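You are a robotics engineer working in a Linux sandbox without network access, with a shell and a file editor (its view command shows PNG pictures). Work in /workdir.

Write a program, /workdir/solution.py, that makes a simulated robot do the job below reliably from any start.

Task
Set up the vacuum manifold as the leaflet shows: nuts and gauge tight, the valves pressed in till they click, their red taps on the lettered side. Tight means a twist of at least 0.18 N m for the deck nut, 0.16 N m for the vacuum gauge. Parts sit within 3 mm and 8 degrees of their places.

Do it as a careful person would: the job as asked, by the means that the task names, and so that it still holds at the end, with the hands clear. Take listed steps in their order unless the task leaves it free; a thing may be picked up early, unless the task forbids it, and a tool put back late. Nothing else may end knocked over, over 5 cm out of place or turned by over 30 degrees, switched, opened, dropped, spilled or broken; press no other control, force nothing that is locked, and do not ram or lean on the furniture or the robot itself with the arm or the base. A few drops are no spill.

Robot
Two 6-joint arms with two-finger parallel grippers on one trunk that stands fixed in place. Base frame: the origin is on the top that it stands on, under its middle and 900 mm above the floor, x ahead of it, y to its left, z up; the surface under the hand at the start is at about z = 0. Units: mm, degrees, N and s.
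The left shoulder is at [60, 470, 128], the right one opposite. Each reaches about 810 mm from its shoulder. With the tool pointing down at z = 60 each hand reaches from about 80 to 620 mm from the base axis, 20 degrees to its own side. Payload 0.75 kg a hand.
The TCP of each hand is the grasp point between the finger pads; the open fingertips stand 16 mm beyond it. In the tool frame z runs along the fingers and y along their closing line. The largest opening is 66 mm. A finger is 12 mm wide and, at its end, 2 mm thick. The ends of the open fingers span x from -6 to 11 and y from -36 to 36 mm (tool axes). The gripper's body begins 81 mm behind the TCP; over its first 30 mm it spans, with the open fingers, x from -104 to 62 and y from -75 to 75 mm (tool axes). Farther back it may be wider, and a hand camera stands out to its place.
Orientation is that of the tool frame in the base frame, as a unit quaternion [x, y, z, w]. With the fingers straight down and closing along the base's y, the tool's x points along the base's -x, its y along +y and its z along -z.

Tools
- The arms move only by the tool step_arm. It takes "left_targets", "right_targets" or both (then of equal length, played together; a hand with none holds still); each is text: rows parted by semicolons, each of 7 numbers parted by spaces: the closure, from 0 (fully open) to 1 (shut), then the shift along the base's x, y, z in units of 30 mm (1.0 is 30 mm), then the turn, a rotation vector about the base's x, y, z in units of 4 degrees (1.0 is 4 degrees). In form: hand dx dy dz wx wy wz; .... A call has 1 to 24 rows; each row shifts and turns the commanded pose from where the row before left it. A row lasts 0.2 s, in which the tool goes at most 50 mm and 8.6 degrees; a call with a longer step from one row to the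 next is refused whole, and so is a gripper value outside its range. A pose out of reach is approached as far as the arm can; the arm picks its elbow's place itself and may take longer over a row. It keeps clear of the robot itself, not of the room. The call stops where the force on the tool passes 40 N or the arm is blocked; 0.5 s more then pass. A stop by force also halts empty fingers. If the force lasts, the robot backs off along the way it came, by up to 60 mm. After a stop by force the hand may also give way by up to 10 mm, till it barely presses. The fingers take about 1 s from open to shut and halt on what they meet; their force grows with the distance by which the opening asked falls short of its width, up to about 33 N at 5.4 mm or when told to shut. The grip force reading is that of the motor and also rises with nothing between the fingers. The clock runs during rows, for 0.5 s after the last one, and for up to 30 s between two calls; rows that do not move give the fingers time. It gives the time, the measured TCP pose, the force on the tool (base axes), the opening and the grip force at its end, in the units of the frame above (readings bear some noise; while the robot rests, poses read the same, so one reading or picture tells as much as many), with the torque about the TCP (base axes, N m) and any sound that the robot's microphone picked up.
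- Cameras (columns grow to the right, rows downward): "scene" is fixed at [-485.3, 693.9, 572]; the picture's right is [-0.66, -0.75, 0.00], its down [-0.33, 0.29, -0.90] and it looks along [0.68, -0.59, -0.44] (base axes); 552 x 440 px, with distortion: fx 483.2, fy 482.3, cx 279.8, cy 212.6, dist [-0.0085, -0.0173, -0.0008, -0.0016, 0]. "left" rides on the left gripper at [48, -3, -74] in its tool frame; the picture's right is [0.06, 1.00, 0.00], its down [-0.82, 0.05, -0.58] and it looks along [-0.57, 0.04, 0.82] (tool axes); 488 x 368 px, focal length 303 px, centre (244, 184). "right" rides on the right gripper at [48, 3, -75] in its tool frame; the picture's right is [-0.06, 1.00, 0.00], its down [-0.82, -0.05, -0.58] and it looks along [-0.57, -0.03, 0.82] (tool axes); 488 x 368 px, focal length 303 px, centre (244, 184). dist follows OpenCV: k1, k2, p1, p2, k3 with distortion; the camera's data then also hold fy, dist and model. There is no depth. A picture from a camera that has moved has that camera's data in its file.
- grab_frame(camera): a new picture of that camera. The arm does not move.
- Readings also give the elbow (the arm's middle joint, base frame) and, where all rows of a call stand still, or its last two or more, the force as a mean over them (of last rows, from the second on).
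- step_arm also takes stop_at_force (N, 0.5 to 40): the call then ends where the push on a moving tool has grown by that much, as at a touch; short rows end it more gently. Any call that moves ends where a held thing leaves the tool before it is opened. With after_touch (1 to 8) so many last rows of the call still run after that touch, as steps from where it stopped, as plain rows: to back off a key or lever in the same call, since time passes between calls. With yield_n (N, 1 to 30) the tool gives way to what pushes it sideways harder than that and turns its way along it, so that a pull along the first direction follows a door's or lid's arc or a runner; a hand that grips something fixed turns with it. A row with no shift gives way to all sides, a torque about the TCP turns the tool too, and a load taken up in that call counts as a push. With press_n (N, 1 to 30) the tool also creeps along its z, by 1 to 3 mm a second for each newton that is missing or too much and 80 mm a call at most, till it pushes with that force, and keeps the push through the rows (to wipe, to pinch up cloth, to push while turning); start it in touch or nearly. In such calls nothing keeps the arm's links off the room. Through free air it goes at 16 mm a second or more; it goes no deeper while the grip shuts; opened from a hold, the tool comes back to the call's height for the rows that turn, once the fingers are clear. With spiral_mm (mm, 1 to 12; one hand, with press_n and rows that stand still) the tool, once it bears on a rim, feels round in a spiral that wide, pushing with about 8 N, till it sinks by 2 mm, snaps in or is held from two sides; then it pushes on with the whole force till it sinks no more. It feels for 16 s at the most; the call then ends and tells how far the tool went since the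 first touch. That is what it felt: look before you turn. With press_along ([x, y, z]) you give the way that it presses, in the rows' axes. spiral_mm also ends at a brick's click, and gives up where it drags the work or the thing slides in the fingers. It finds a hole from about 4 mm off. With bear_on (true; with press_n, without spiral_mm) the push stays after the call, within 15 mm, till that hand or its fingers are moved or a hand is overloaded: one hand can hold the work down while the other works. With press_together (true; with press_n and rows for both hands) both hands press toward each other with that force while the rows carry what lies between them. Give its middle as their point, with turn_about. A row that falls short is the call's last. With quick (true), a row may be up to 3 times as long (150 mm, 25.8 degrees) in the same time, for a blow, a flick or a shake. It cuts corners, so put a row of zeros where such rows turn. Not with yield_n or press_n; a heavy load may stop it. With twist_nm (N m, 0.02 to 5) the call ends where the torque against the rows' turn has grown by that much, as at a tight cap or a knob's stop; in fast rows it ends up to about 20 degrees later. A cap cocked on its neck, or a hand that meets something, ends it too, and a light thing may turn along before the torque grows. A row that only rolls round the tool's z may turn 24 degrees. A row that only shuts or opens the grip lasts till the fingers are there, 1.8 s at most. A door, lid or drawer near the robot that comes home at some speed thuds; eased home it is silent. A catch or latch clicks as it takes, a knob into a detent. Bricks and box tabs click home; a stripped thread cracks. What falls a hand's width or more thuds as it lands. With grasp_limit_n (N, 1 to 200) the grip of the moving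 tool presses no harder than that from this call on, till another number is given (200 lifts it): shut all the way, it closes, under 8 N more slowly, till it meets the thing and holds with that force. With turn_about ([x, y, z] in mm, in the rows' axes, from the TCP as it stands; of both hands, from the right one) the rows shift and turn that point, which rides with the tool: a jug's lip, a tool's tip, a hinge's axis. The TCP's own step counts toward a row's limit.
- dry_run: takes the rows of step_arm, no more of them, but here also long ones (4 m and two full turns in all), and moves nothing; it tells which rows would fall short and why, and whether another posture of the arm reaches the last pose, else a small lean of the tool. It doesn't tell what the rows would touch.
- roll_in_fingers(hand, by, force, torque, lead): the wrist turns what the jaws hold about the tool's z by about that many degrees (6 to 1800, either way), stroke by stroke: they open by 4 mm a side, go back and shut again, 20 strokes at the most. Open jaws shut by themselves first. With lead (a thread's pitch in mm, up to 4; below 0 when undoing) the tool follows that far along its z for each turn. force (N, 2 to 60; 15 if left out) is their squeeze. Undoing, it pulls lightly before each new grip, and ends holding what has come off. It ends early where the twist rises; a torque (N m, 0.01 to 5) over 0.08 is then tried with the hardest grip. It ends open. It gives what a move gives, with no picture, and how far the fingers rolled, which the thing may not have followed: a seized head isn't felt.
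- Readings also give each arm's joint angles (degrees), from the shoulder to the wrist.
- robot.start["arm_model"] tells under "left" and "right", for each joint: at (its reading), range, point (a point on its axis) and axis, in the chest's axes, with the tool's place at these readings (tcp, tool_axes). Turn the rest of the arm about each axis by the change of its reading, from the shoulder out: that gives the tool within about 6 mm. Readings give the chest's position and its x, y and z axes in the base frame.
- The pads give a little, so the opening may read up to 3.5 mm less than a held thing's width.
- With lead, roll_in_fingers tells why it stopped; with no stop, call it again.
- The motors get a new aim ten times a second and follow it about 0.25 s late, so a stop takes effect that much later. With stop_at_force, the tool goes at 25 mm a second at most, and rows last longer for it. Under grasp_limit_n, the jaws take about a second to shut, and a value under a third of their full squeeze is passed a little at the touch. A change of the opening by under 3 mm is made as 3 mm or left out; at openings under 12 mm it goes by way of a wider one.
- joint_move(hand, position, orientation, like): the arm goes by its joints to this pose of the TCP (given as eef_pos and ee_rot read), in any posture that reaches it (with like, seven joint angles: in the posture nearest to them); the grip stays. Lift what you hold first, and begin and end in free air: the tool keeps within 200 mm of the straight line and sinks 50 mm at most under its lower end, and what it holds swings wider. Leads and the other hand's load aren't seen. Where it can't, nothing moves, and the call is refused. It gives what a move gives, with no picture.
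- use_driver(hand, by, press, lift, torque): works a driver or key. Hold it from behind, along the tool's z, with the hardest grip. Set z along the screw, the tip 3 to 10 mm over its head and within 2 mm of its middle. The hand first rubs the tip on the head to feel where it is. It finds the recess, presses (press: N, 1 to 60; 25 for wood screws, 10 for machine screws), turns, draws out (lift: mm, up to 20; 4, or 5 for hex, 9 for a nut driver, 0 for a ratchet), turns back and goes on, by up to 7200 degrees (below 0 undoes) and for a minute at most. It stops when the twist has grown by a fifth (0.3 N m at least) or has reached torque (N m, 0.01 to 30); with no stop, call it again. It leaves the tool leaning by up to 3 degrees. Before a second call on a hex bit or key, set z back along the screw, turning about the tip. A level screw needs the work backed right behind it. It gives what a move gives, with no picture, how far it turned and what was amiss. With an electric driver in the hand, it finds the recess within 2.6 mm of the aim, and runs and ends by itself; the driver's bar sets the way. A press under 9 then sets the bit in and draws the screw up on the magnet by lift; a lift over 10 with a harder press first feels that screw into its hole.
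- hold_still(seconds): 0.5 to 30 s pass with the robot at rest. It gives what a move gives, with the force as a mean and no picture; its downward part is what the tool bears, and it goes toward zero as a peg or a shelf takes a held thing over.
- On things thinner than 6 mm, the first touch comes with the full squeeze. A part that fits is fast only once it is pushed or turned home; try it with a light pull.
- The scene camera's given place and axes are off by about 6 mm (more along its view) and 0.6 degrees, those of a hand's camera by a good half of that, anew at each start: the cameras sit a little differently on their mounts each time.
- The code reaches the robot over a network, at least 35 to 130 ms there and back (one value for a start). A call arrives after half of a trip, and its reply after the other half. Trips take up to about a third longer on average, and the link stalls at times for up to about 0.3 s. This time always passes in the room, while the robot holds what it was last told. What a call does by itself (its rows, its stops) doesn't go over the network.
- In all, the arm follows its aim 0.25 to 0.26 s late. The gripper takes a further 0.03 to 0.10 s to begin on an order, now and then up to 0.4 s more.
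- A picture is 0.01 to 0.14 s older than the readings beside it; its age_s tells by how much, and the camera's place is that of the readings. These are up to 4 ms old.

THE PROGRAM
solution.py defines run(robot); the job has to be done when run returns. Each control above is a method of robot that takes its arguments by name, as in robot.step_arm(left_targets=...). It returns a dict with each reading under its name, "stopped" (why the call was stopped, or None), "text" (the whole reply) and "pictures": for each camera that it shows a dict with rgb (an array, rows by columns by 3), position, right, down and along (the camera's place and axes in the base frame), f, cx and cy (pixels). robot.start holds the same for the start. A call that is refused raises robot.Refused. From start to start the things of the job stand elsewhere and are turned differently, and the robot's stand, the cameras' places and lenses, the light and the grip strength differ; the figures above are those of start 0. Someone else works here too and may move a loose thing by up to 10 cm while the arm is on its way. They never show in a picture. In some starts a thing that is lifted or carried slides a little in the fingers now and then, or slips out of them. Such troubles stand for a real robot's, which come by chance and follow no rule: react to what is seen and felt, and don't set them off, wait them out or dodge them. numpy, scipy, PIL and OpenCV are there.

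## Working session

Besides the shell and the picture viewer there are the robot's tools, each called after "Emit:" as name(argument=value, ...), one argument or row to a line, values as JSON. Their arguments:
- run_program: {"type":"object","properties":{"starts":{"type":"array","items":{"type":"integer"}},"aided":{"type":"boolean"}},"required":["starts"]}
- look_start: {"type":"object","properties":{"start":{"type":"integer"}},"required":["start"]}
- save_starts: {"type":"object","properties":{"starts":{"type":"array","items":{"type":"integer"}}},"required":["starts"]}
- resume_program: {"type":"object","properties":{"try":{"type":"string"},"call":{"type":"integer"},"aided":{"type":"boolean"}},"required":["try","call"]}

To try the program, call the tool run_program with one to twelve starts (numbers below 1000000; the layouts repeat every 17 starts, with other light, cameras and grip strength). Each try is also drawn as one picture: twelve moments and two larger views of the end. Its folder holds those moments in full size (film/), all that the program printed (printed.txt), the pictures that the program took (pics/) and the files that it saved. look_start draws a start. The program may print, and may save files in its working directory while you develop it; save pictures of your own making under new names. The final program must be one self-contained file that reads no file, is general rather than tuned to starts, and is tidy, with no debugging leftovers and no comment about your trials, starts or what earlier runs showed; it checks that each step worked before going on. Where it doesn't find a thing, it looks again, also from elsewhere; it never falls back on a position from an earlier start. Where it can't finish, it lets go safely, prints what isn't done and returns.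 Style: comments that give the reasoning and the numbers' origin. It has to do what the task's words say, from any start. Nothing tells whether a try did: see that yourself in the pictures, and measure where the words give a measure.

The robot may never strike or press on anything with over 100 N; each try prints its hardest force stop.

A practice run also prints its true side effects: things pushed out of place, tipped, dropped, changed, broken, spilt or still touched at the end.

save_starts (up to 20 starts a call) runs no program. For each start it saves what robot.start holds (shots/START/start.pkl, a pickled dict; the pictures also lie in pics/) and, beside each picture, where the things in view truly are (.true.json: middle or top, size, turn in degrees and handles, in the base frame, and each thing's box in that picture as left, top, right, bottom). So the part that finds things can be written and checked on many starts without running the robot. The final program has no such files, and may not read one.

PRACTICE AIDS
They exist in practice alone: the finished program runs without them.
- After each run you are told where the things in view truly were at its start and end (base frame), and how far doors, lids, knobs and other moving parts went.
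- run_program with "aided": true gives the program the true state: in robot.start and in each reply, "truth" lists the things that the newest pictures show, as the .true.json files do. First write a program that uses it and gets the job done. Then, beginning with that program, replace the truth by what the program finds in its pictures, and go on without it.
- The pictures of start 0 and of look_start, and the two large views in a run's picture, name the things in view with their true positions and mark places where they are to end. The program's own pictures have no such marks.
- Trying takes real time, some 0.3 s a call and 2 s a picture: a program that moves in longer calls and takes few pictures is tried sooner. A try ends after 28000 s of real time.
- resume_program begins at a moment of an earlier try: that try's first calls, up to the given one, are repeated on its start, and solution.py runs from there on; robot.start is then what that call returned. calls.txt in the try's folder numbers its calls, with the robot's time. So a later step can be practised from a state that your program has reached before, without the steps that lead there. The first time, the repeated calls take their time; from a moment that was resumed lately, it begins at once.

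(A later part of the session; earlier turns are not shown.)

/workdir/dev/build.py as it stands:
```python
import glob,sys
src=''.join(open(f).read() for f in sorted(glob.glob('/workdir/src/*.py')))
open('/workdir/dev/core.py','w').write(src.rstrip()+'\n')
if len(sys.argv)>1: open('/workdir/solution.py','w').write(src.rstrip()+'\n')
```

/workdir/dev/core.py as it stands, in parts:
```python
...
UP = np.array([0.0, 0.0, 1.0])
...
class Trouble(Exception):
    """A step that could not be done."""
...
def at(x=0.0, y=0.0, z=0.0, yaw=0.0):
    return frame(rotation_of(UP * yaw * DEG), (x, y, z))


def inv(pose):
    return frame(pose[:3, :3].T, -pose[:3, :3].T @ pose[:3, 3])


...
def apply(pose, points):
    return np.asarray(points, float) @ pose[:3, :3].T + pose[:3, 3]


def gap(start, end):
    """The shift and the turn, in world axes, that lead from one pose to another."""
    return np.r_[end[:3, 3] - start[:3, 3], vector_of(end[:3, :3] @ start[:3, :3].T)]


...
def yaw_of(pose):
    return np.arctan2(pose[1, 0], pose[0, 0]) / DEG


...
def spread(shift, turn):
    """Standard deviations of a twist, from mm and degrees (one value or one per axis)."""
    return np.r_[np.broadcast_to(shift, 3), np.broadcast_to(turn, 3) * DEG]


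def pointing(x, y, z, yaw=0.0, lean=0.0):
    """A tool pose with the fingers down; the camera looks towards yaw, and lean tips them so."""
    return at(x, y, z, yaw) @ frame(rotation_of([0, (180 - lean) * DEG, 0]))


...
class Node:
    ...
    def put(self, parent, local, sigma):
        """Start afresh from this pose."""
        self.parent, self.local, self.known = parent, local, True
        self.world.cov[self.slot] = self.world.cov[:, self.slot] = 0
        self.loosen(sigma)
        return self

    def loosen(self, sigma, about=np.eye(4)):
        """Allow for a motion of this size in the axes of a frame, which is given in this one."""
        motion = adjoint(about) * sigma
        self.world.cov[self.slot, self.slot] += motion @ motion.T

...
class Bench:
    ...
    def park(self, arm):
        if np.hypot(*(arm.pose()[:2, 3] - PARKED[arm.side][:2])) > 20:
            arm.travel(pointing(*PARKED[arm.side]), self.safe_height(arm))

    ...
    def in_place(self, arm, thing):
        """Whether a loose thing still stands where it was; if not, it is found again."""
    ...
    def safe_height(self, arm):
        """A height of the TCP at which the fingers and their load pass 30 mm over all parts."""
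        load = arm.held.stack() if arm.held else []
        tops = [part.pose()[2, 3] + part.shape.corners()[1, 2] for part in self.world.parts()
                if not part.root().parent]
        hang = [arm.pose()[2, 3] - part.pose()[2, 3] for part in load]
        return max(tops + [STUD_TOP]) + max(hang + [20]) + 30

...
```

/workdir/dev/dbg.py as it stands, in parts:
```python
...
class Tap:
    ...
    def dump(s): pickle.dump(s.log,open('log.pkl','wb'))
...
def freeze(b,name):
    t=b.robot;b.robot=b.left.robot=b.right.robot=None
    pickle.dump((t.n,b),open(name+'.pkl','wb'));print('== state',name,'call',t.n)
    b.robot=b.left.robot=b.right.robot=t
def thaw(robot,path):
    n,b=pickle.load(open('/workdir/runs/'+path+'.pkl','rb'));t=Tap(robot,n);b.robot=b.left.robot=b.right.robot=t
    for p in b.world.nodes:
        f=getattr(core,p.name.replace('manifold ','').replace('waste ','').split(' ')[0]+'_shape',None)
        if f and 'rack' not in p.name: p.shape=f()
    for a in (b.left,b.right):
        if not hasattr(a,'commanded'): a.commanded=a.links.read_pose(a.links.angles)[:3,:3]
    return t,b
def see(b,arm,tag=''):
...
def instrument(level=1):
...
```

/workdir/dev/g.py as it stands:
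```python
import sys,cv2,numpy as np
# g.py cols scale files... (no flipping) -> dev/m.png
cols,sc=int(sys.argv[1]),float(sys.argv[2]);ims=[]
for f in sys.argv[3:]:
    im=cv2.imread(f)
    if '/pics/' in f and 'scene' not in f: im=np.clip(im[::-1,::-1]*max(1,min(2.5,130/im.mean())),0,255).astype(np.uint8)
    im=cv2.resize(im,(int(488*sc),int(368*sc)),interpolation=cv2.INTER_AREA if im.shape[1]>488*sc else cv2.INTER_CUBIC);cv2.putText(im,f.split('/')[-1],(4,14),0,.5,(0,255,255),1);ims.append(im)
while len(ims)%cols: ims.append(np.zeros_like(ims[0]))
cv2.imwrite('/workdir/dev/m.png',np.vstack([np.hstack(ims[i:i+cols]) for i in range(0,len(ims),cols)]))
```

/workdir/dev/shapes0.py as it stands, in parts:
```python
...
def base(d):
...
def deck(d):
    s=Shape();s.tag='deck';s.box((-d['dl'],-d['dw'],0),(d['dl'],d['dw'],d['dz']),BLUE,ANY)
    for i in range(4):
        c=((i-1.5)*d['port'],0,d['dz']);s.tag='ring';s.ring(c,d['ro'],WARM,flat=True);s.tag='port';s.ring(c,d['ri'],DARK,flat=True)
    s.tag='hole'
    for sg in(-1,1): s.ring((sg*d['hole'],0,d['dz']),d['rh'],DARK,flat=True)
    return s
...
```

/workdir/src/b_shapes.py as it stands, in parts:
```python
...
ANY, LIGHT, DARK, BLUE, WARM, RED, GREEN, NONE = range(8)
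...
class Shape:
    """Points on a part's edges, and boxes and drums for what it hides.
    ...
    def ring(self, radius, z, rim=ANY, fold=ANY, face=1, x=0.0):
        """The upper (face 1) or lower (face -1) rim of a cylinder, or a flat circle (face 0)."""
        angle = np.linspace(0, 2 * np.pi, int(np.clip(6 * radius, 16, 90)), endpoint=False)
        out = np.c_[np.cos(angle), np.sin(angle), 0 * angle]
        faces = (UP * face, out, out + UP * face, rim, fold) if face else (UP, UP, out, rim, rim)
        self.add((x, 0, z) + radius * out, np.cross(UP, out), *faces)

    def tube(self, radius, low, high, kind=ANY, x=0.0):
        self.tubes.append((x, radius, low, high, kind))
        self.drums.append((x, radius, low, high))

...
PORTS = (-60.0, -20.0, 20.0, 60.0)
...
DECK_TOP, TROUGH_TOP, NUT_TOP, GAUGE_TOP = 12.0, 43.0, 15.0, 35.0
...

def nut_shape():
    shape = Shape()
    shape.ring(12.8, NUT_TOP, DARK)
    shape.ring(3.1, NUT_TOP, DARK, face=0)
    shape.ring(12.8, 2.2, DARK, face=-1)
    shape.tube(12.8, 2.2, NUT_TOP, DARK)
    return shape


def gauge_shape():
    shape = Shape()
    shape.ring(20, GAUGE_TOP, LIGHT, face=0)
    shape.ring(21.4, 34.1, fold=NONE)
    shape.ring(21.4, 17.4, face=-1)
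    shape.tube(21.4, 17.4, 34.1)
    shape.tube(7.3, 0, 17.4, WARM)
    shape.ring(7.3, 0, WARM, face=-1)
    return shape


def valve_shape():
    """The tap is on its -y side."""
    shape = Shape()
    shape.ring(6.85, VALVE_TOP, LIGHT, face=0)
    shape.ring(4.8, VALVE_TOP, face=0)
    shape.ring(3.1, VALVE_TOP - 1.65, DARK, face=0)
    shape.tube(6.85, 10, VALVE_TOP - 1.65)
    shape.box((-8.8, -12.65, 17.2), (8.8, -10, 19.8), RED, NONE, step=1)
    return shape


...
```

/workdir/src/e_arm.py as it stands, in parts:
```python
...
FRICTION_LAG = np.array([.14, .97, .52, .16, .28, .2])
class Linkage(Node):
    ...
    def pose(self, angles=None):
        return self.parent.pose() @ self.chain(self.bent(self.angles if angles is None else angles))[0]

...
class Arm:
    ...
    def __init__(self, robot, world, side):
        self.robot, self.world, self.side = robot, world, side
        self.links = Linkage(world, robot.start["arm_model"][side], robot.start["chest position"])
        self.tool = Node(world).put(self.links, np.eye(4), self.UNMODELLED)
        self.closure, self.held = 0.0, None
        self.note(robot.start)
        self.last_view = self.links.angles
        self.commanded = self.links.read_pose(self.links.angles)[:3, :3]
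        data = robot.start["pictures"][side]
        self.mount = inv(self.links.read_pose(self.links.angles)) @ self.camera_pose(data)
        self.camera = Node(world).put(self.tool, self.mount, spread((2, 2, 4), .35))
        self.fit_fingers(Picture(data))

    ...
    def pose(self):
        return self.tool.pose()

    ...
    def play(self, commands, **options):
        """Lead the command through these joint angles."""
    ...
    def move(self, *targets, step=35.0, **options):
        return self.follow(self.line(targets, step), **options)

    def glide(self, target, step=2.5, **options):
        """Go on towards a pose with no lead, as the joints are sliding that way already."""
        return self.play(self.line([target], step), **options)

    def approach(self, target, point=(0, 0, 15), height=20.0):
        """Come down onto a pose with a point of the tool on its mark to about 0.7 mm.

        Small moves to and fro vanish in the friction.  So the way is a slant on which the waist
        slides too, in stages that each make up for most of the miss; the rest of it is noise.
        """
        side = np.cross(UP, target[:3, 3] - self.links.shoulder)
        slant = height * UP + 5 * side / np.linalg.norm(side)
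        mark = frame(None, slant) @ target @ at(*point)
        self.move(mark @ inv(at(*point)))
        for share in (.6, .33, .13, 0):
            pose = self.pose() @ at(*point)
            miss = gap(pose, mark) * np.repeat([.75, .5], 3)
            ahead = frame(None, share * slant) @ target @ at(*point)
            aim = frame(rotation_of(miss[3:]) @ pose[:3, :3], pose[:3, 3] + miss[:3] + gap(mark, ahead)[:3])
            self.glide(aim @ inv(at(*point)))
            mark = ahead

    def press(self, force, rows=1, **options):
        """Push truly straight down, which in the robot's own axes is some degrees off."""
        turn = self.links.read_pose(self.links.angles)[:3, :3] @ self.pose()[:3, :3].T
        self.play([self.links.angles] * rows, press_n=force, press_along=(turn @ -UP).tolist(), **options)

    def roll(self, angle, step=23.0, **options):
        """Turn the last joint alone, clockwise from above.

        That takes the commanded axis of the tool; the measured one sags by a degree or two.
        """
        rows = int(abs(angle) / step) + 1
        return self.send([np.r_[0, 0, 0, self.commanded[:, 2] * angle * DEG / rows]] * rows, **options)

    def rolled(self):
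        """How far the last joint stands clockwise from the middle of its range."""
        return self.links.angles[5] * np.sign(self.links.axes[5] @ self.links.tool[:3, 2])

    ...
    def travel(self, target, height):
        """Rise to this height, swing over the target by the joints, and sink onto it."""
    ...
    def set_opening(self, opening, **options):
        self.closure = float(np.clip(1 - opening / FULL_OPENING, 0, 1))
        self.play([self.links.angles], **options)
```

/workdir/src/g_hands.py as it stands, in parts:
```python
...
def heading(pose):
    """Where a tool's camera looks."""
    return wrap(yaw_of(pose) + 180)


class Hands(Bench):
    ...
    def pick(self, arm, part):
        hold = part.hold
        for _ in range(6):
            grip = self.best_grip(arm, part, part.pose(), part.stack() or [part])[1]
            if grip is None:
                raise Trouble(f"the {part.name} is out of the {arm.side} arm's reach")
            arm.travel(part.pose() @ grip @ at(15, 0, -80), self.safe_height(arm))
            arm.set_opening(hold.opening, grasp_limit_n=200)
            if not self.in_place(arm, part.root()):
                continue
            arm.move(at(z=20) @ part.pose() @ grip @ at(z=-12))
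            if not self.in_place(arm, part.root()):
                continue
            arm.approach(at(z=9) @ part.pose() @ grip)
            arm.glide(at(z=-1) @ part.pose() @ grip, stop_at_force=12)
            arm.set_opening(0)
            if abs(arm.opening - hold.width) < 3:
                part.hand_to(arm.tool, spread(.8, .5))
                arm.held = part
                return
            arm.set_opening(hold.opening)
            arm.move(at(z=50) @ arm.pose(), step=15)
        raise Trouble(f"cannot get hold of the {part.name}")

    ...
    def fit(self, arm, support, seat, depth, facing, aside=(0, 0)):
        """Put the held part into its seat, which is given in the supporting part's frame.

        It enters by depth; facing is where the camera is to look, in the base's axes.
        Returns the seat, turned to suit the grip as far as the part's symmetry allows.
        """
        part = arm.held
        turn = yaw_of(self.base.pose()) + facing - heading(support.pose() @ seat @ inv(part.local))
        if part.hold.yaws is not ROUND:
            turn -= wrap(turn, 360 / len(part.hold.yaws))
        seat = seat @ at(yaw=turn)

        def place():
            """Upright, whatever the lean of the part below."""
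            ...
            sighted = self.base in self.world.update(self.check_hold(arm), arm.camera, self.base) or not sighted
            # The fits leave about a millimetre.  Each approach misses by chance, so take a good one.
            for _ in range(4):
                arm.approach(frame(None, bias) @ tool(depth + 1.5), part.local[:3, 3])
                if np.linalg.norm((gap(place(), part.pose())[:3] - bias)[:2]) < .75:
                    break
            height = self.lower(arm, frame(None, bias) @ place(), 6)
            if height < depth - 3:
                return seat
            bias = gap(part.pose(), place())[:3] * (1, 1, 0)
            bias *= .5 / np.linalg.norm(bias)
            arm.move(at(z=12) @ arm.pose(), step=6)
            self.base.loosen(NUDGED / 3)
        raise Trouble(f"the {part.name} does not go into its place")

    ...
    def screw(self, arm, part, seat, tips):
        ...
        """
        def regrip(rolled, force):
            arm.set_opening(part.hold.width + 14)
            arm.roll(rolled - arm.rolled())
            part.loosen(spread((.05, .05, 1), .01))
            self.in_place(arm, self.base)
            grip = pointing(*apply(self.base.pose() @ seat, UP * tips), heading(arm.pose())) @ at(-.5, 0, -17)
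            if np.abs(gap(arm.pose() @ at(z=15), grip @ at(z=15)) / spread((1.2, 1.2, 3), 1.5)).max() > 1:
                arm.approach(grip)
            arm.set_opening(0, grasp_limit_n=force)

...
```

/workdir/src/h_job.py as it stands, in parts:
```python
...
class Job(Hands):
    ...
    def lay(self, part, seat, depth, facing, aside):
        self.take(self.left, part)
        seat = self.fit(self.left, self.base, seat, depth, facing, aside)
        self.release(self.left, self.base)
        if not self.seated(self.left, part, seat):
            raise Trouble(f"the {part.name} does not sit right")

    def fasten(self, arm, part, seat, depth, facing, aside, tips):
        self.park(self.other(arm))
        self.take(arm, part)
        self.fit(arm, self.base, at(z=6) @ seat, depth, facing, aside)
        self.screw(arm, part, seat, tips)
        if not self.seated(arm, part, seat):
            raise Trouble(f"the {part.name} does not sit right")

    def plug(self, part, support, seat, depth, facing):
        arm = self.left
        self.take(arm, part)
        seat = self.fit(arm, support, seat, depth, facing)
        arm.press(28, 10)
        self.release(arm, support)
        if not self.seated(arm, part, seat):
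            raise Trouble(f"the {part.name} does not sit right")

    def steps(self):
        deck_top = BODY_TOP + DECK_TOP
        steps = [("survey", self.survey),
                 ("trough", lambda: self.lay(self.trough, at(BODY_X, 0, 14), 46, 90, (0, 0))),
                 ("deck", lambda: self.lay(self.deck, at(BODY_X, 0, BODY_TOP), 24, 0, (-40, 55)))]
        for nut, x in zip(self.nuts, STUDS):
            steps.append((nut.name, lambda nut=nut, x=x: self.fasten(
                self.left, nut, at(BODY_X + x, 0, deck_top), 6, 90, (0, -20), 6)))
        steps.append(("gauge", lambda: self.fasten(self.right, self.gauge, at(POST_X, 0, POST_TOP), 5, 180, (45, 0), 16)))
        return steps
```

```bash
cd /workdir; python - <<'E'
p='src/b_shapes.py';s=open(p).read()
old=s[s.index("def nut_shape"):s.index("def valve_shape")]
new='''def nut_shape():
    shape = Shape()
    shape.ring(13, NUT_TOP - .1, DARK)
    shape.ring(3.2, NUT_TOP, DARK, face=0)
    shape.ring(13, 2.2, DARK, face=-1)
    shape.tube(13, 2.2, NUT_TOP, DARK)
    return shape


def gauge_shape():
    shape = Shape()
    shape.ring(1.5, GAUGE_TOP, DARK, face=0)
    shape.ring(19.6, GAUGE_TOP, face=0)
    shape.ring(20.85, GAUGE_TOP - .1, fold=NONE)
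    shape.ring(22, 33.55, rim=NONE)
    shape.ring(22, 17.9, face=-1)
    shape.tube(22, 17.9, 33.55)
    shape.tube(7.3, 0, 17.9, WARM)
    shape.ring(7.3, 0, WARM, face=-1)
    return shape


'''
s=s.replace(old,new);open(p,'w').write(s)
p='src/e_arm.py';s=open(p).read()
s=s.replace('''    def press(self''','''    def relax(self, since):
        """Take back the lag that the joints built up since these angles, so that they rest."""
        turn = self.links.angles - since
        self.play([self.links.angles - np.clip(turn, -FRICTION_LAG, FRICTION_LAG)])

    def press(self''')
s=s.replace('''        self.move(mark @ inv(at(*point)))
        for share''','''        self.move(mark @ inv(at(*point)))
        self.top = self.links.angles
        for share''')
s=s.replace('''    def relax(self, since):
        """Take back the lag that the joints built up since these angles, so that they rest."""
        turn = self.links.angles - since
''','''    def relax(self):
        """Take back the lag that the joints built up in an approach, so that they stay put."""
        turn = self.links.angles - self.top
''')
s=s.replace("        self.last_view = self.links.angles\n        self.commanded","        self.last_view = self.top = self.links.angles\n        self.commanded")
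s=s.replace("slant = height * UP + 5 * side","slant = height * UP + 7 * side")
open(p,'w').write(s)
p='src/g_hands.py';s=open(p).read()
s=s.replace('''            arm.glide(at(z=-1) @ part.pose() @ grip, stop_at_force=12)
''','''            if arm.glide(part.pose() @ grip, stop_at_force=12):
                arm.relax()
''')
s=s.replace("        Returns the seat, turned to suit the grip as far as the part's symmetry allows.\n","        The part is turned to suit that as far as its symmetry allows.\n").replace("                return seat\n","                return\n")
old=s[s.index("        def regrip(rolled"):]
new='''        def grip():
            return pointing(*apply(self.base.pose() @ seat, UP * tips), heading(arm.pose())) @ at(-.5, 0, -17)

        def regrip(rolled, force):
            arm.set_opening(part.hold.width + 14)
            arm.roll(rolled - arm.rolled())
            part.loosen(spread((.05, .05, 1), .01))
            facing = heading(arm.pose())
            while not self.in_place(arm, self.base):
                arm.travel(pointing(*apply(self.base.pose() @ seat, UP * (tips + 50)), facing),
                           self.safe_height(arm))
            for _ in range(3):
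                if np.abs(gap(arm.pose() @ at(z=15), grip() @ at(z=15)) / spread((1.3, 1.3, 3.5), 1.5)).max() < 1:
                    break
                arm.approach(grip())
                arm.relax()
            arm.set_opening(0, grasp_limit_n=force)

        arm.held = None
        part.put(self.base, at(z=5.5) @ seat, spread((.1, .1, 2), .1))
        for _ in range(14):
            regrip(-160, 18)
            # A stroke takes it 0.9 mm down.  The last ones are slow, as a stop comes 0.25 s late.
            if arm.roll(160 - arm.rolled(), 23 if gap(seat, part.local)[2] > 2.3 else 7, twist_nm=.12):
                part.local = at(z=-.9) @ part.local
                continue
            regrip(-100, 200)
            if not arm.roll(57, 2.5, twist_nm=.25):
                arm.set_opening(part.hold.width + 14)
                return arm.move(at(z=45) @ arm.pose(), step=12)
        raise Trouble(f"the {part.name} does not get tight")


'''
s=s.replace(old,new);open(p,'w').write(s)
p='src/h_job.py';s=open(p).read()
s=s.replace("seat = self.fit(","self.fit(")
s=s.replace("self.fit(arm, self.base, at(z=6) @ seat","self.fit(arm, self.base, at(z=5.5) @ seat").replace("POST_TOP), 5, 180, (45, 0), 16)))\n        return steps",'''POST_TOP), 5.5, 180, (45, 0), 16)))
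        ports = PORTS[::-1]
        for valve, x in zip(self.valves, ports):
            steps.append((valve.name, lambda valve=valve, x=x: self.plug(valve, self.deck, at(x, 0, 2), 10, 90)))
        for column, valve in zip(self.columns, self.valves):
            steps.append((column.name, lambda column=column, valve=valve: self.plug(column, valve, at(z=31), 10, 90)))
        for funnel, column in zip(self.funnels, self.columns):
            steps.append((funnel.name, lambda funnel=funnel, column=column: self.plug(funnel, column, at(z=23), 13, 0)))
        return steps''')
s=s.replace('''        arm = self.left
        self.take''','''        arm = self.left
        self.park(self.right)
        self.take''')
open(p,'w').write(s)
p='dev/dbg.py';s=open(p).read()
s=s.replace("    for a in (b.left,b.right):\n","    for a in (b.left,b.right):\n        if not hasattr(a,'top'): a.top=a.links.angles\n")
open(p,'w').write(s)
E
python dev/build.py; cat > solution.py <<'E'
import sys; sys.path.insert(0,'/workdir/dev')
from dbg import *
def run(robot):
    sys.stdout=open('log.txt','w',buffering=1)
    instrument();t,b=thaw(robot,'027_start0/gauge');L=b.left
    if abs(yaw_of(b.deck.local))>90: b.deck.put(b.base,b.deck.local@at(yaw=180),spread(.3,.1))
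    try:
        S=dict(b.steps());S['valve 1']();freeze(b,'v1')
        S['valve 2']();freeze(b,'v2')
    except Trouble as e: print('TROUBLE',e)
    finally: t.dump()
E
```

```text
(no output)
```

Emit:
resume_program(
  try="027_start0",
  call=624,
)

```text
start 0: the program ran to its end; ended at 1149 s after 78 calls; force stops 0; side effects: none; picture: runs/028_start0/film.png
truly, at the start (base frame, mm): manifold base middle [272.0, 159.0, 42.0], turned -104.0 degrees; waste trough middle [259.0, -90.0, 22.0], turned 28.0 degrees; manifold deck middle [290.0, 379.0, 6.0], turned -1.0 degrees; spin column middle [211.0, 528.0, 26.0], turned -97.0 degrees; column funnel middle [152.0, -205.0, 34.0], turned -92.0 degrees; spin column middle [255.0, 522.0, 26.0], turned -97.0 degrees; column funnel middle [197.0, -206.0, 34.0], turned -92.0 degrees; spin column middle [300.0, 517.0, 26.0], turned -97.0 degrees; column funnel middle [242.0, -207.0, 34.0], turned -92.0 degrees; spin column middle [345.0, 512.0, 26.0], turned -97.0 degrees; column funnel middle [287.0, -209.0, 34.0], turned -92.0 degrees; deck nut middle [96.0, -242.0, 8.0], turned -82.0 degrees; deck nut middle [226.0, -322.0, 8.0], turned -101.0 degrees; vacuum gauge middle [342.0, -308.0, 18.0], turned -58.0 degrees; luer valve middle [202.0, 483.0, 29.0], turned -97.0 degrees; luer valve middle [247.0, 478.0, 29.0], turned -97.0 degrees
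truly, at the end (base frame, mm): manifold base middle [258.0, 154.0, 42.0], turned -105.0 degrees; manifold deck middle [265.0, 182.0, 66.0], turned 75.0 degrees; spin column middle [210.0, 528.0, 26.0], turned -97.0 degrees; column funnel middle [152.0, -205.0, 34.0], turned -92.0 degrees; spin column middle [255.0, 522.0, 26.0], turned -97.0 degrees; column funnel middle [197.0, -206.0, 34.0], turned -92.0 degrees; spin column middle [300.0, 517.0, 26.0], turned -97.0 degrees; column funnel middle [242.0, -207.0, 34.0], turned -92.0 degrees; spin column middle [344.0, 512.0, 26.0], turned -97.0 degrees; column funnel middle [287.0, -209.0, 34.0], turned -92.0 degrees; deck nut middle [294.0, 284.0, 80.0], turned -163.0 degrees; deck nut middle [238.0, 81.0, 80.0], turned -46.0 degrees; vacuum gauge middle [221.0, 17.0, 68.0], turned -41.0 degrees; luer valve middle [247.0, 125.0, 83.0], turned -107.0 degrees; luer valve middle [257.0, 164.0, 83.0], turned -107.0 degrees; luer valve middle [291.0, 473.0, 29.0], turned -97.0 degrees
```

```bash
cd /workdir; cut -c1-200 runs/028_start0/log.txt; cd runs/028_start0; F=$(ls o*.jpg); python ../../dev/g.py 3 1.0 $(echo "$F" | sed -n '1p;2p;3p;5p;6p;7p')
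```

```text
628 t1054 l look vrack:159/182 v1:111/120 v2:92/106 v3:78/97 v4:89/94 c1:86/89 c3:36/37 c4:55/60 base:35/46
630 t1056 l look vrack:173/178 v1:110/149 v2:116/127 v3:103/120 v4:87/101 c1:103/111 c3:30/30 c4:70/76
635 t1062 l approach miss [ 0.55 -0.34 -0.22 -0.   -0.01 -0.12]
636 t1064 l stop_a=12 tips [213.66 481.43  32.9 ] F [-0.8 -0.3  5.1] Tz 0.0 j6 10 w 32.4  
638 t1066 l PICKED valve 1 w 12.6 heading -7 lean 0
640 t1068 l hold valve 1:70/110 in tool [ 1.97  0.27 41.66] tilt 0.8 w 12.6
642 t1072 l hold valve 1:66/110 in tool [ 2.51  0.62 41.66] tilt 2.1 w 12.6
643 t1072 l look base:243/279 deck:484/494 gauge:88/149 n2:91/122 v1:67/110
645 t1074 l hold valve 1:65/114 in tool [ 2.51  0.72 42.17] tilt 2.6 w 12.6
650 t1082 l approach miss [ 0.08 -1.32  1.2  -0.49 -0.21  0.07]
655 t1087 l approach miss [-0.58 -0.94  2.16 -0.24 -0.2  -0.37]
660 t1093 l approach miss [-1.36  0.24  1.39 -0.35 -0.03 -0.1 ]
665 t1098 l approach miss [ 0.4   0.12  1.89 -0.39 -0.08 -0.1 ]
666 t1100 l stop_a=6 tips [254.84 124.32  93.84] F [-2.5  6.7 -4. ] Tz 0.0 j6 -46 w 12.6 row 6: F  
667 t1102 l stop_a=6 tips [254.73 124.43  93.94] F [ 0.6  0.7 -0.1] Tz 0.01 j6 -46 w 12.6 row 5: F  
667 t1102 l lower -> height 6.5 miss [-1.36  1.2 ]
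668 t1104 l press_=28 tips [258.2  122.54  81.78] F [-4.3  7.8 27.8] Tz 0.04 j6 -46 w 12.6  heard: snap
671 t1107 l look base:266/295 deck:357/369 gauge:20/76 n2:79/122 v1:91/162
671 t1107 l SEATED valve 1 [ 0.24 -0.21  0.56 -0.43 -0.31 -1.96] base (263.3 154.0 -0.2 yaw -105.3 tilt 0.1)
== state v1 call 671
674 t1113 l look vrack:133/146 v2:106/116 v3:89/98 v4:83/95 c1:95/97 c2:87/91 c4:20/23 base:81/90
676 t1115 l look vrack:120/122 v2:101/150 v3:112/132 v4:103/122 c1:73/73 c2:108/118 c4:34/35
681 t1122 l approach miss [-1.5   0.96 -1.07 -0.05  0.11  0.  ]
682 t1123 l stop_a=12 tips [260.58 476.16  33.37] F [ 0.1 -0.6  5.1] Tz 0.03 j6 8 w 31.6  
684 t1125 l PICKED valve 2 w 12.6 heading -7 lean 0
686 t1127 l hold valve 2:75/109 in tool [ 4.    0.07 41.31] tilt 0.2 w 12.6
688 t1131 l hold valve 2:75/108 in tool [ 4.2   0.24 40.95] tilt 0.6 w 12.6
689 t1131 l look base:220/244 deck:526/544 n1:47/76 n2:89/130 v1:121/143 v2:75/108
691 t1133 l hold valve 2:74/108 in tool [ 4.11  0.25 40.74] tilt 0.8 w 12.6
696 t1140 l approach miss [-0.33  0.39  0.77 -0.02 -0.16 -0.06]
697 t1142 l stop_a=6 tips [268.46 161.93  92.67] F [-1.5  2.3 -7.1] Tz -0.01 j6 -40 w 12.6 row 5: F  
698 t1143 l stop_a=6 tips [268.35 161.94  92.37] F [-3.8  4.5 -6.9] Tz -0.02 j6 -40 w 12.6 row 5: F  
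698 t1143 l lower -> height 6.6 miss [-1.64  0.92]
699 t1146 l press_=28 tips [271.33 160.26  80.01] F [-4.8  6.3 27.1] Tz 0.03 j6 -40 w 12.4  heard: snap
702 t1149 l look base:171/201 deck:418/431 n2:59/108 v1:118/158 v2:104/158
702 t1149 l SEATED valve 2 [ 0.17 -0.39  0.8  -0.11  0.01 -1.25] base (264.1 154.0 -0.2 yaw -105.4 tilt 0.2)
== state v2 call 702
```

View /workdir/dev/m.png

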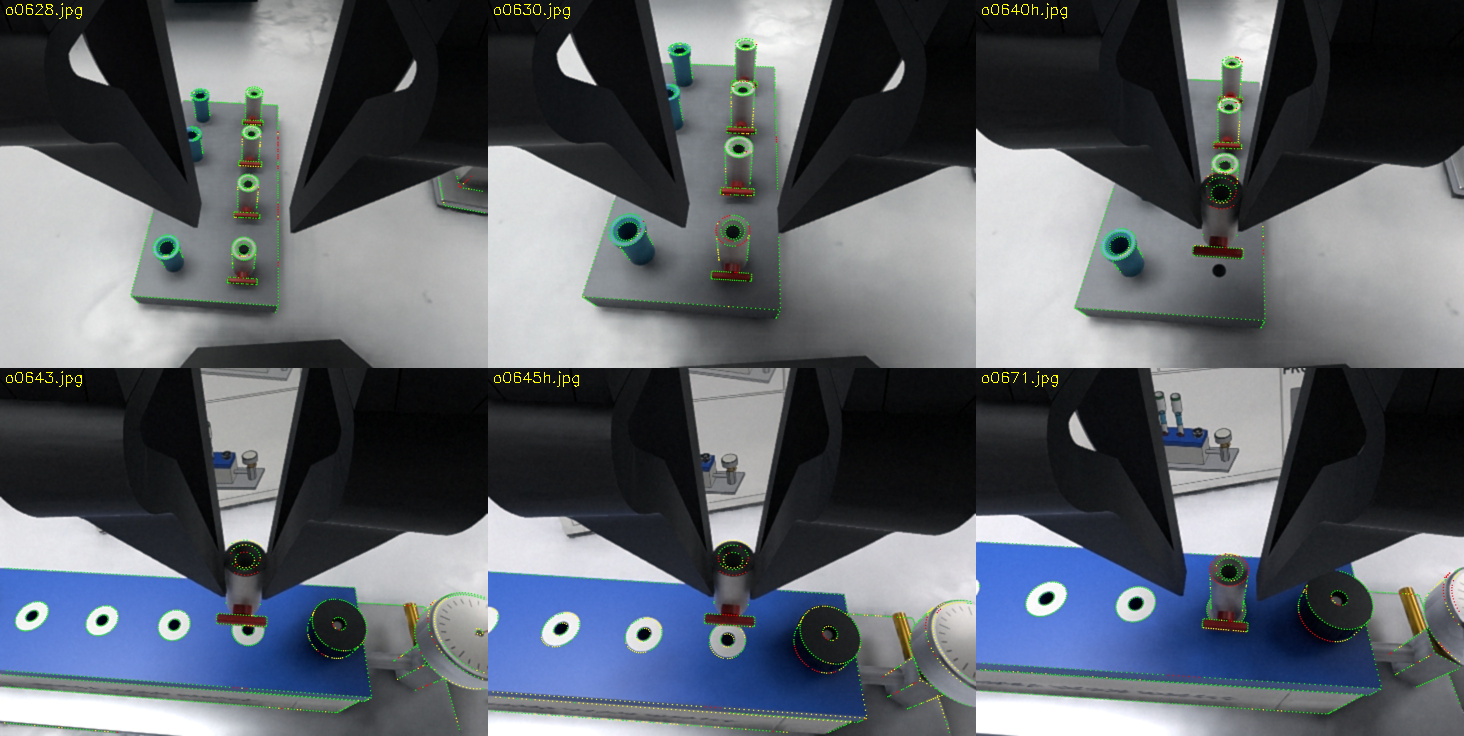

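```bash
cd /workdir && ls . src dev runs | head -100 && wc -l src/*.py && cat solution.py
```

```text
.:
dev
pics
runs
shots
solution.py
src
start0

dev:
__pycache__
ba0.py
ba1.pkl
ba1.py
ba2.pkl
ba2.py
build.py
c004.pkl
core.py
dbg.py
edge0.py
fing.pkl
fing.py
g.py
k1.py
k2.pkl
k2.py
k3.py
k4.py
k5.py
k6.py
kin0.py
lib0.py
m.png
m0.png
m1.png
m2.png
mont.py
o_003_left.png
o_006_left.png
o_008_left.png
o_010_left.png
o_013_left.png
o_015_left.png
o_017_left.png
o_021_left.png
o_026_left.png
o_029_left.png
o_031_left.png
o_034_left.png
o_036_left.png
o_040_left.png
o_042_left.png
o_046_right.png
o_049_right.png
o_051_right.png
o_053_right.png
ov.py
ov2.py
ring.py
shapes0.py
t_cmd.py
t_find.py
vis0.py
zoom.py

runs:
002_start1
003_start0
004_start0
005_start0
006_start1
007_start1
007_start2
008_start0
008_start1
008_start10
008_start11
008_start2
008_start3
008_start4
008_start5
008_start6
008_start7
008_start8
008_start9
009_start0
010_start0
011_start0
012_start0
013_start0
014_start0
015_start0
016_start0
017_start0
018_start0
019_start0
020_start0
021_start0
022_start0
   91 src/a_geometry.py
  230 src/b_shapes.py
  160 src/c_vision.py
  192 src/d_world.py
  300 src/e_arm.py
  182 src/f_bench.py
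  214 src/g_hands.py
   52 src/h_job.py
 1421 total
import sys; sys.path.insert(0,'/workdir/dev')
from dbg import *
def run(robot):
    sys.stdout=open('log.txt','w',buffering=1)
    instrument();t,b=thaw(robot,'027_start0/gauge');L=b.left
    if abs(yaw_of(b.deck.local))>90: b.deck.put(b.base,b.deck.local@at(yaw=180),spread(.3,.1))
    try:
        S=dict(b.steps());S['valve 1']();freeze(b,'v1')
        S['valve 2']();freeze(b,'v2')
    except Trouble as e: print('TROUBLE',e)
    finally: t.dump()
```

```bash
cd /workdir && cat src/a_geometry.py src/b_shapes.py
```

```text
"""Sets up the vacuum manifold: trough, deck, nuts, gauge, valves, columns, funnels.

The arms' readings are off by centimetres while the fits leave about a millimetre.  So the parts
are modelled by their edges, and every hand picture refines, in one Kalman filter, where the parts
are, how they sit in the fingers and what the errors of the arms and cameras are.
Units: mm, degrees (radians inside twists), N.  Poses are 4 x 4 matrices.
"""
from collections import namedtuple

import cv2
import numpy as np
from scipy.spatial.transform import Rotation

UP = np.array([0.0, 0.0, 1.0])
DEG = np.pi / 180


class Trouble(Exception):
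    """A step that could not be done."""


# ---------------------------------------------------------------------------- geometry

def frame(rotation=None, origin=(0, 0, 0)):
    pose = np.eye(4)
    pose[:3, 3] = origin
    if rotation is not None:
        pose[:3, :3] = rotation
    return pose


def rotation_of(vector):
    return cv2.Rodrigues(np.array(vector, float))[0]


def vector_of(rotation):
    return Rotation.from_matrix(rotation).as_rotvec()


def at(x=0.0, y=0.0, z=0.0, yaw=0.0):
    return frame(rotation_of(UP * yaw * DEG), (x, y, z))


def inv(pose):
    return frame(pose[:3, :3].T, -pose[:3, :3].T @ pose[:3, 3])


def exp(twist):
    return frame(rotation_of(twist[3:]), twist[:3])


def apply(pose, points):
    return np.asarray(points, float) @ pose[:3, :3].T + pose[:3, 3]


def gap(start, end):
    """The shift and the turn, in world axes, that lead from one pose to another."""
    return np.r_[end[:3, 3] - start[:3, 3], vector_of(end[:3, :3] @ start[:3, :3].T)]


def adjoint(pose):
    """Turns a small motion in a frame's own axes into one about the world's origin."""
    rotation = pose[:3, :3]
    out = np.zeros((6, 6))
    out[:3, :3] = out[3:, 3:] = rotation
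    out[:3, 3:] = np.cross(pose[:3, 3], rotation.T).T
    return out


def yaw_of(pose):
    return np.arctan2(pose[1, 0], pose[0, 0]) / DEG


def tilt_of(pose):
    return np.arccos(np.clip(abs(pose[2, 2]), 0, 1)) / DEG


def wrap(angle, period=360):
    return (angle + period / 2) % period - period / 2


def spread(shift, turn):
    """Standard deviations of a twist, from mm and degrees (one value or one per axis)."""
    return np.r_[np.broadcast_to(shift, 3), np.broadcast_to(turn, 3) * DEG]


def pointing(x, y, z, yaw=0.0, lean=0.0):
    """A tool pose with the fingers down; the camera looks towards yaw, and lean tips them so."""
    return at(x, y, z, yaw) @ frame(rotation_of([0, (180 - lean) * DEG, 0]))


# ---------------------------------------------------------------------------- the parts' edges

# How the colour changes across an edge: the weights of red, green and blue that are larger on
# the inner side.  ANY takes either sign; NONE marks an edge that does not show.
ANY, LIGHT, DARK, BLUE, WARM, RED, GREEN, NONE = range(8)
TINT = np.array([[1 / 3] * 3, [1 / 3] * 3, [-1 / 3] * 3, [-.6, 0, .6], [.6, 0, -.6],
                 [.6, -.6, 0], [-.4, .8, -.4], [0, 0, 0]], np.float32)


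class Shape:
    """Points on a part's edges, and boxes and drums for what it hides.

    A row holds the point, the edge's direction, the normals of its two faces, the outward
    direction, the colour change as an outline and as a fold, and the edge's number.
    """

    def __init__(self):
        self.rows = np.zeros((0, 18))
        self.tubes, self.boxes, self.drums = [], [], []

    def add(self, points, along, face1, face2, outward, rim, fold):
        vectors = [np.broadcast_to(v, points.shape) for v in (along, face1, face2, outward)]
        marks = np.tile([rim, fold, len(self.rows)], (len(points), 1))
        self.rows = np.vstack([self.rows, np.hstack([points, *vectors, marks])])

    def line(self, start, end, face1, face2, rim=ANY, fold=ANY, step=2.0):
        start, end = np.array(start, float), np.array(end, float)
        length = np.linalg.norm(end - start)
        count = max(2, round(length / step))
        points = start + (np.arange(count)[:, None] + .5) / count * (end - start)
        self.add(points, (end - start) / length, face1, face2, np.add(face1, face2), rim, fold)

    def box(self, low, high, rim=ANY, fold=ANY, solid=True, upright=True, foot=True, step=2.0):
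        corners, axes = np.array([low, high], float), np.eye(3)
        for axis in range(3 if upright else 2):
            i, j = [k for k in range(3) if k != axis]
            for side_i in (0, 1):
                for side_j in (0, 1) if foot or axis == 2 else (1,):
                    ends = corners.copy()
                    ends[:, i], ends[:, j] = corners[side_i, i], corners[side_j, j]
                    self.line(*ends, axes[i] * (2 * side_i - 1), axes[j] * (2 * side_j - 1),
                              rim, fold, step)
        if solid:
            self.boxes.append(corners)

    def hollow(self, x, half_length, half_width, z):
        """The upper edge of a rectangular recess."""
        for side in (-1, 1):
            dx, dy = side * half_length, side * half_width
            self.line((x - half_length, dy, z), (x + half_length, dy, z), UP, (0, -side, 0))
            self.line((x + dx, -half_width, z), (x + dx, half_width, z), UP, (-side, 0, 0))

    def ring(self, radius, z, rim=ANY, fold=ANY, face=1, x=0.0):
        """The upper (face 1) or lower (face -1) rim of a cylinder, or a flat circle (face 0)."""
        angle = np.linspace(0, 2 * np.pi, int(np.clip(6 * radius, 16, 90)), endpoint=False)
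        out = np.c_[np.cos(angle), np.sin(angle), 0 * angle]
        faces = (UP * face, out, out + UP * face, rim, fold) if face else (UP, UP, out, rim, rim)
        self.add((x, 0, z) + radius * out, np.cross(UP, out), *faces)

    def tube(self, radius, low, high, kind=ANY, x=0.0):
        self.tubes.append((x, radius, low, high, kind))
        self.drums.append((x, radius, low, high))

    def edges(self, eye):
        """All rows, with the outlines of the cylinders as they show from this place."""
        rows = [self.rows]
        for number, (x, radius, low, high, kind) in enumerate(self.tubes):
            toward = np.r_[eye[0] - x, eye[1], 0]
            distance = max(np.linalg.norm(toward), radius * 1.01)
            toward /= distance
            for side in (-1, 1):
                out = rotation_of(UP * side * np.arccos(radius / distance)) @ toward
                heights = np.arange(low + .6, high, 1.2)
                block = np.tile(np.r_[(x, 0, 0) + radius * out, UP, toward, -toward, out,
                                      kind, kind, -1 - number], (len(heights), 1))
                block[:, 2] = heights
                rows.append(block)
        return np.vstack(rows)

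    def corners(self):
        """The corners of a box round it."""
        low, high = self.rows[:, :3].min(0) * (1, 1, 0), self.rows[:, :3].max(0)
        return np.array([low, high])

    def hides(self, points, eye):
        """Which points lie behind the solids; these are shrunk so as to spare their own edges."""
        ray = eye - points
        ray[np.abs(ray) < 1e-6] = 1e-6
        hidden = np.zeros(len(points), bool)
        for low, high in self.boxes:
            a, b = (low + .3 - points) / ray, (high - .3 - points) / ray
            enter, leave = np.minimum(a, b).max(1), np.maximum(a, b).min(1)
            hidden |= (leave > np.maximum(enter, 0)) & (enter < 1)
        for x, radius, low, high in self.drums:
            offset = points[:, :2] - (x, 0)
            square, mixed = (ray[:, :2] ** 2).sum(1), (offset * ray[:, :2]).sum(1)
            root = mixed ** 2 - square * ((offset ** 2).sum(1) - (radius - .3) ** 2)
            half = np.sqrt(np.maximum(root, 0))
            a, b = (low + .3 - points[:, 2]) / ray[:, 2], (high - .3 - points[:, 2]) / ray[:, 2]
            enter = np.maximum((-mixed - half) / square, np.minimum(a, b))
            leave = np.minimum((-mixed + half) / square, np.maximum(a, b))
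            hidden |= (root > 0) & (leave > np.maximum(enter, 0)) & (enter < 1)
        return hidden


# The parts' sizes were measured in pictures.  Each origin is under the part's middle.
# The base's x runs towards the gauge post; its lettered side, opposite the barb, faces -y.
BODY_X, BODY_TOP, STUD_TOP = -30.0, 60.0, 84.0
POST_X, POST_TOP, BRASS_TOP = 142.6, 50.0, 61.0
STUDS = (-105.0, 105.0)                       # along the deck, from its middle
PORTS = (-60.0, -20.0, 20.0, 60.0)
RACK_HOLES = (-67.5, -22.5, 22.5, 67.5)
DECK_TOP, TROUGH_TOP, NUT_TOP, GAUGE_TOP = 12.0, 43.0, 15.0, 35.0
VALVE_TOP, COLUMN_TOP, FUNNEL_TOP = 41.0, 36.0, 58.0


def base_shape():
    shape = Shape()
    top = BODY_TOP - .4                       # what shows as the edge is the middle of a chamfer
    shape.box((-164.7, -49.5, 0), (164.7, 49.5, 9.5), upright=False, foot=False)
    shape.box((BODY_X - 119.9, -28.8, 9.5), (BODY_X + 119.9, 28.8, top), solid=False)
    shape.hollow(BODY_X, 90.2, 24.2, top)
    for low, high in (((-120, -29), (120, -24.2)), ((-120, 24.2), (120, 29)),
                      ((-120, -29), (-90.2, 29)), ((90.2, -29), (120, 29))):
        shape.boxes.append(np.array([(*low, 0), (*high, top)]) + (BODY_X, 0, 0))
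    for stud in STUDS:
        shape.tube(2.9, top, STUD_TOP - .5, x=BODY_X + stud)
        shape.ring(2.9, STUD_TOP - .5, fold=NONE, x=BODY_X + stud)
        shape.ring(2.9, top, face=-1, x=BODY_X + stud)
    shape.tube(3, POST_TOP, BRASS_TOP, WARM, POST_X)
    shape.ring(3, BRASS_TOP, WARM, NONE, x=POST_X)
    shape.ring(3, POST_TOP, WARM, face=-1, x=POST_X)
    for k in range(6):
        first, face, corner, next_face = (at(yaw=60 * k + 30 * i)[:3, 0] for i in (1, 2, 3, 4))
        first, corner = 12 * first + (POST_X, 0, 0), 12 * corner + (POST_X, 0, 0)
        shape.line(first + UP * POST_TOP, corner + UP * POST_TOP, UP, face)
        shape.line(corner + UP * 10, corner + UP * POST_TOP, face, next_face)
    shape.drums.append((POST_X, 10.4, 0, POST_TOP))
    return shape


def deck_shape():
    shape = Shape()
    top = DECK_TOP - .2
    shape.box((-120, -29, 0), (120, 29, top), BLUE)
    for port in PORTS:
        shape.ring(8.55, top, WARM, face=0, x=port)       # white is warmer than the deck's blue
        shape.ring(3.2, top, DARK, face=0, x=port)
    for stud in STUDS:
        shape.ring(3.4, top, DARK, face=0, x=stud)
    return shape


def trough_shape():
    shape = Shape()
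    top = TROUGH_TOP - .2
    shape.box((-87.8, -22.1, 2), (87.8, 22.1, top), WARM, upright=False)
    shape.hollow(0, 85.4, 19.7, top)
    for side in (-1, 1):
        shape.line((5.9 * side, -19.7, top), (5.9 * side, 19.7, top), UP, (side, 0, 0))
    return shape


def rack_shape(half_width):
    shape = Shape()
    shape.box((-89.7, -half_width, 0), (89.7, half_width, 18), foot=False)
    return shape


def nut_shape():
    shape = Shape()
    shape.ring(13, NUT_TOP - .1, DARK)
    shape.ring(3.2, NUT_TOP, DARK, face=0)
    shape.ring(13, 2.2, DARK, face=-1)
    shape.tube(13, 2.2, NUT_TOP, DARK)
    return shape


def gauge_shape():
    shape = Shape()
    shape.ring(1.5, GAUGE_TOP, DARK, face=0)
    shape.ring(19.6, GAUGE_TOP, face=0)
    shape.ring(20.85, GAUGE_TOP - .1, fold=NONE)
    shape.ring(22, 33.55, rim=NONE)
    shape.ring(22, 17.9, face=-1)
    shape.tube(22, 17.9, 33.55)
    shape.tube(7.3, 0, 17.9, WARM)
    shape.ring(7.3, 0, WARM, face=-1)
    return shape


def valve_shape():
    """The tap is on its -y side."""
    shape = Shape()
    shape.ring(6.85, VALVE_TOP, LIGHT, face=0)
    shape.ring(4.8, VALVE_TOP, face=0)
    shape.ring(3.1, VALVE_TOP - 1.65, DARK, face=0)
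    shape.tube(6.85, 10, VALVE_TOP - 1.65)
    shape.box((-8.8, -12.65, 17.2), (8.8, -10, 19.8), RED, NONE, step=1)
    return shape


def column_shape():
    shape = Shape()
    shape.ring(7.5, COLUMN_TOP, BLUE)
    shape.ring(5.8, COLUMN_TOP, DARK, face=0)
    shape.ring(4.3, COLUMN_TOP - 1.5, DARK, face=0)
    shape.tube(6.3, 12, COLUMN_TOP - 3, BLUE)
    shape.drums.append((0, 7.5, COLUMN_TOP - 3, COLUMN_TOP - 1.5))
    return shape


def funnel_shape():
    shape = Shape()
    shape.ring(11.55, FUNNEL_TOP, fold=NONE)
    shape.ring(9.65, FUNNEL_TOP, face=0)
    shape.ring(11.55, 57.5, NONE, GREEN)
    shape.ring(11.55, 53, GREEN, GREEN, face=-1)
    shape.tube(11.55, 25, 53)
    return shape


def finger_outline(opening, side):
    """A finger's outline as its camera sees it, in the tool frame, from the base of its far edge
    round the tip to its knuckle; fitted to pictures at several openings."""
    corners = np.array([(-25.4, 6.3, -45), (-2.56, -.1, 17), (7.3, .1, 17.5), (7.3, 1, 17.5),
                        (14.8, 17.5, -20), (17.4, 23.2, -33), (17.4, 120, -33)])
    return (corners + (0, opening / 2, 0)) * (1, side, 1)
```

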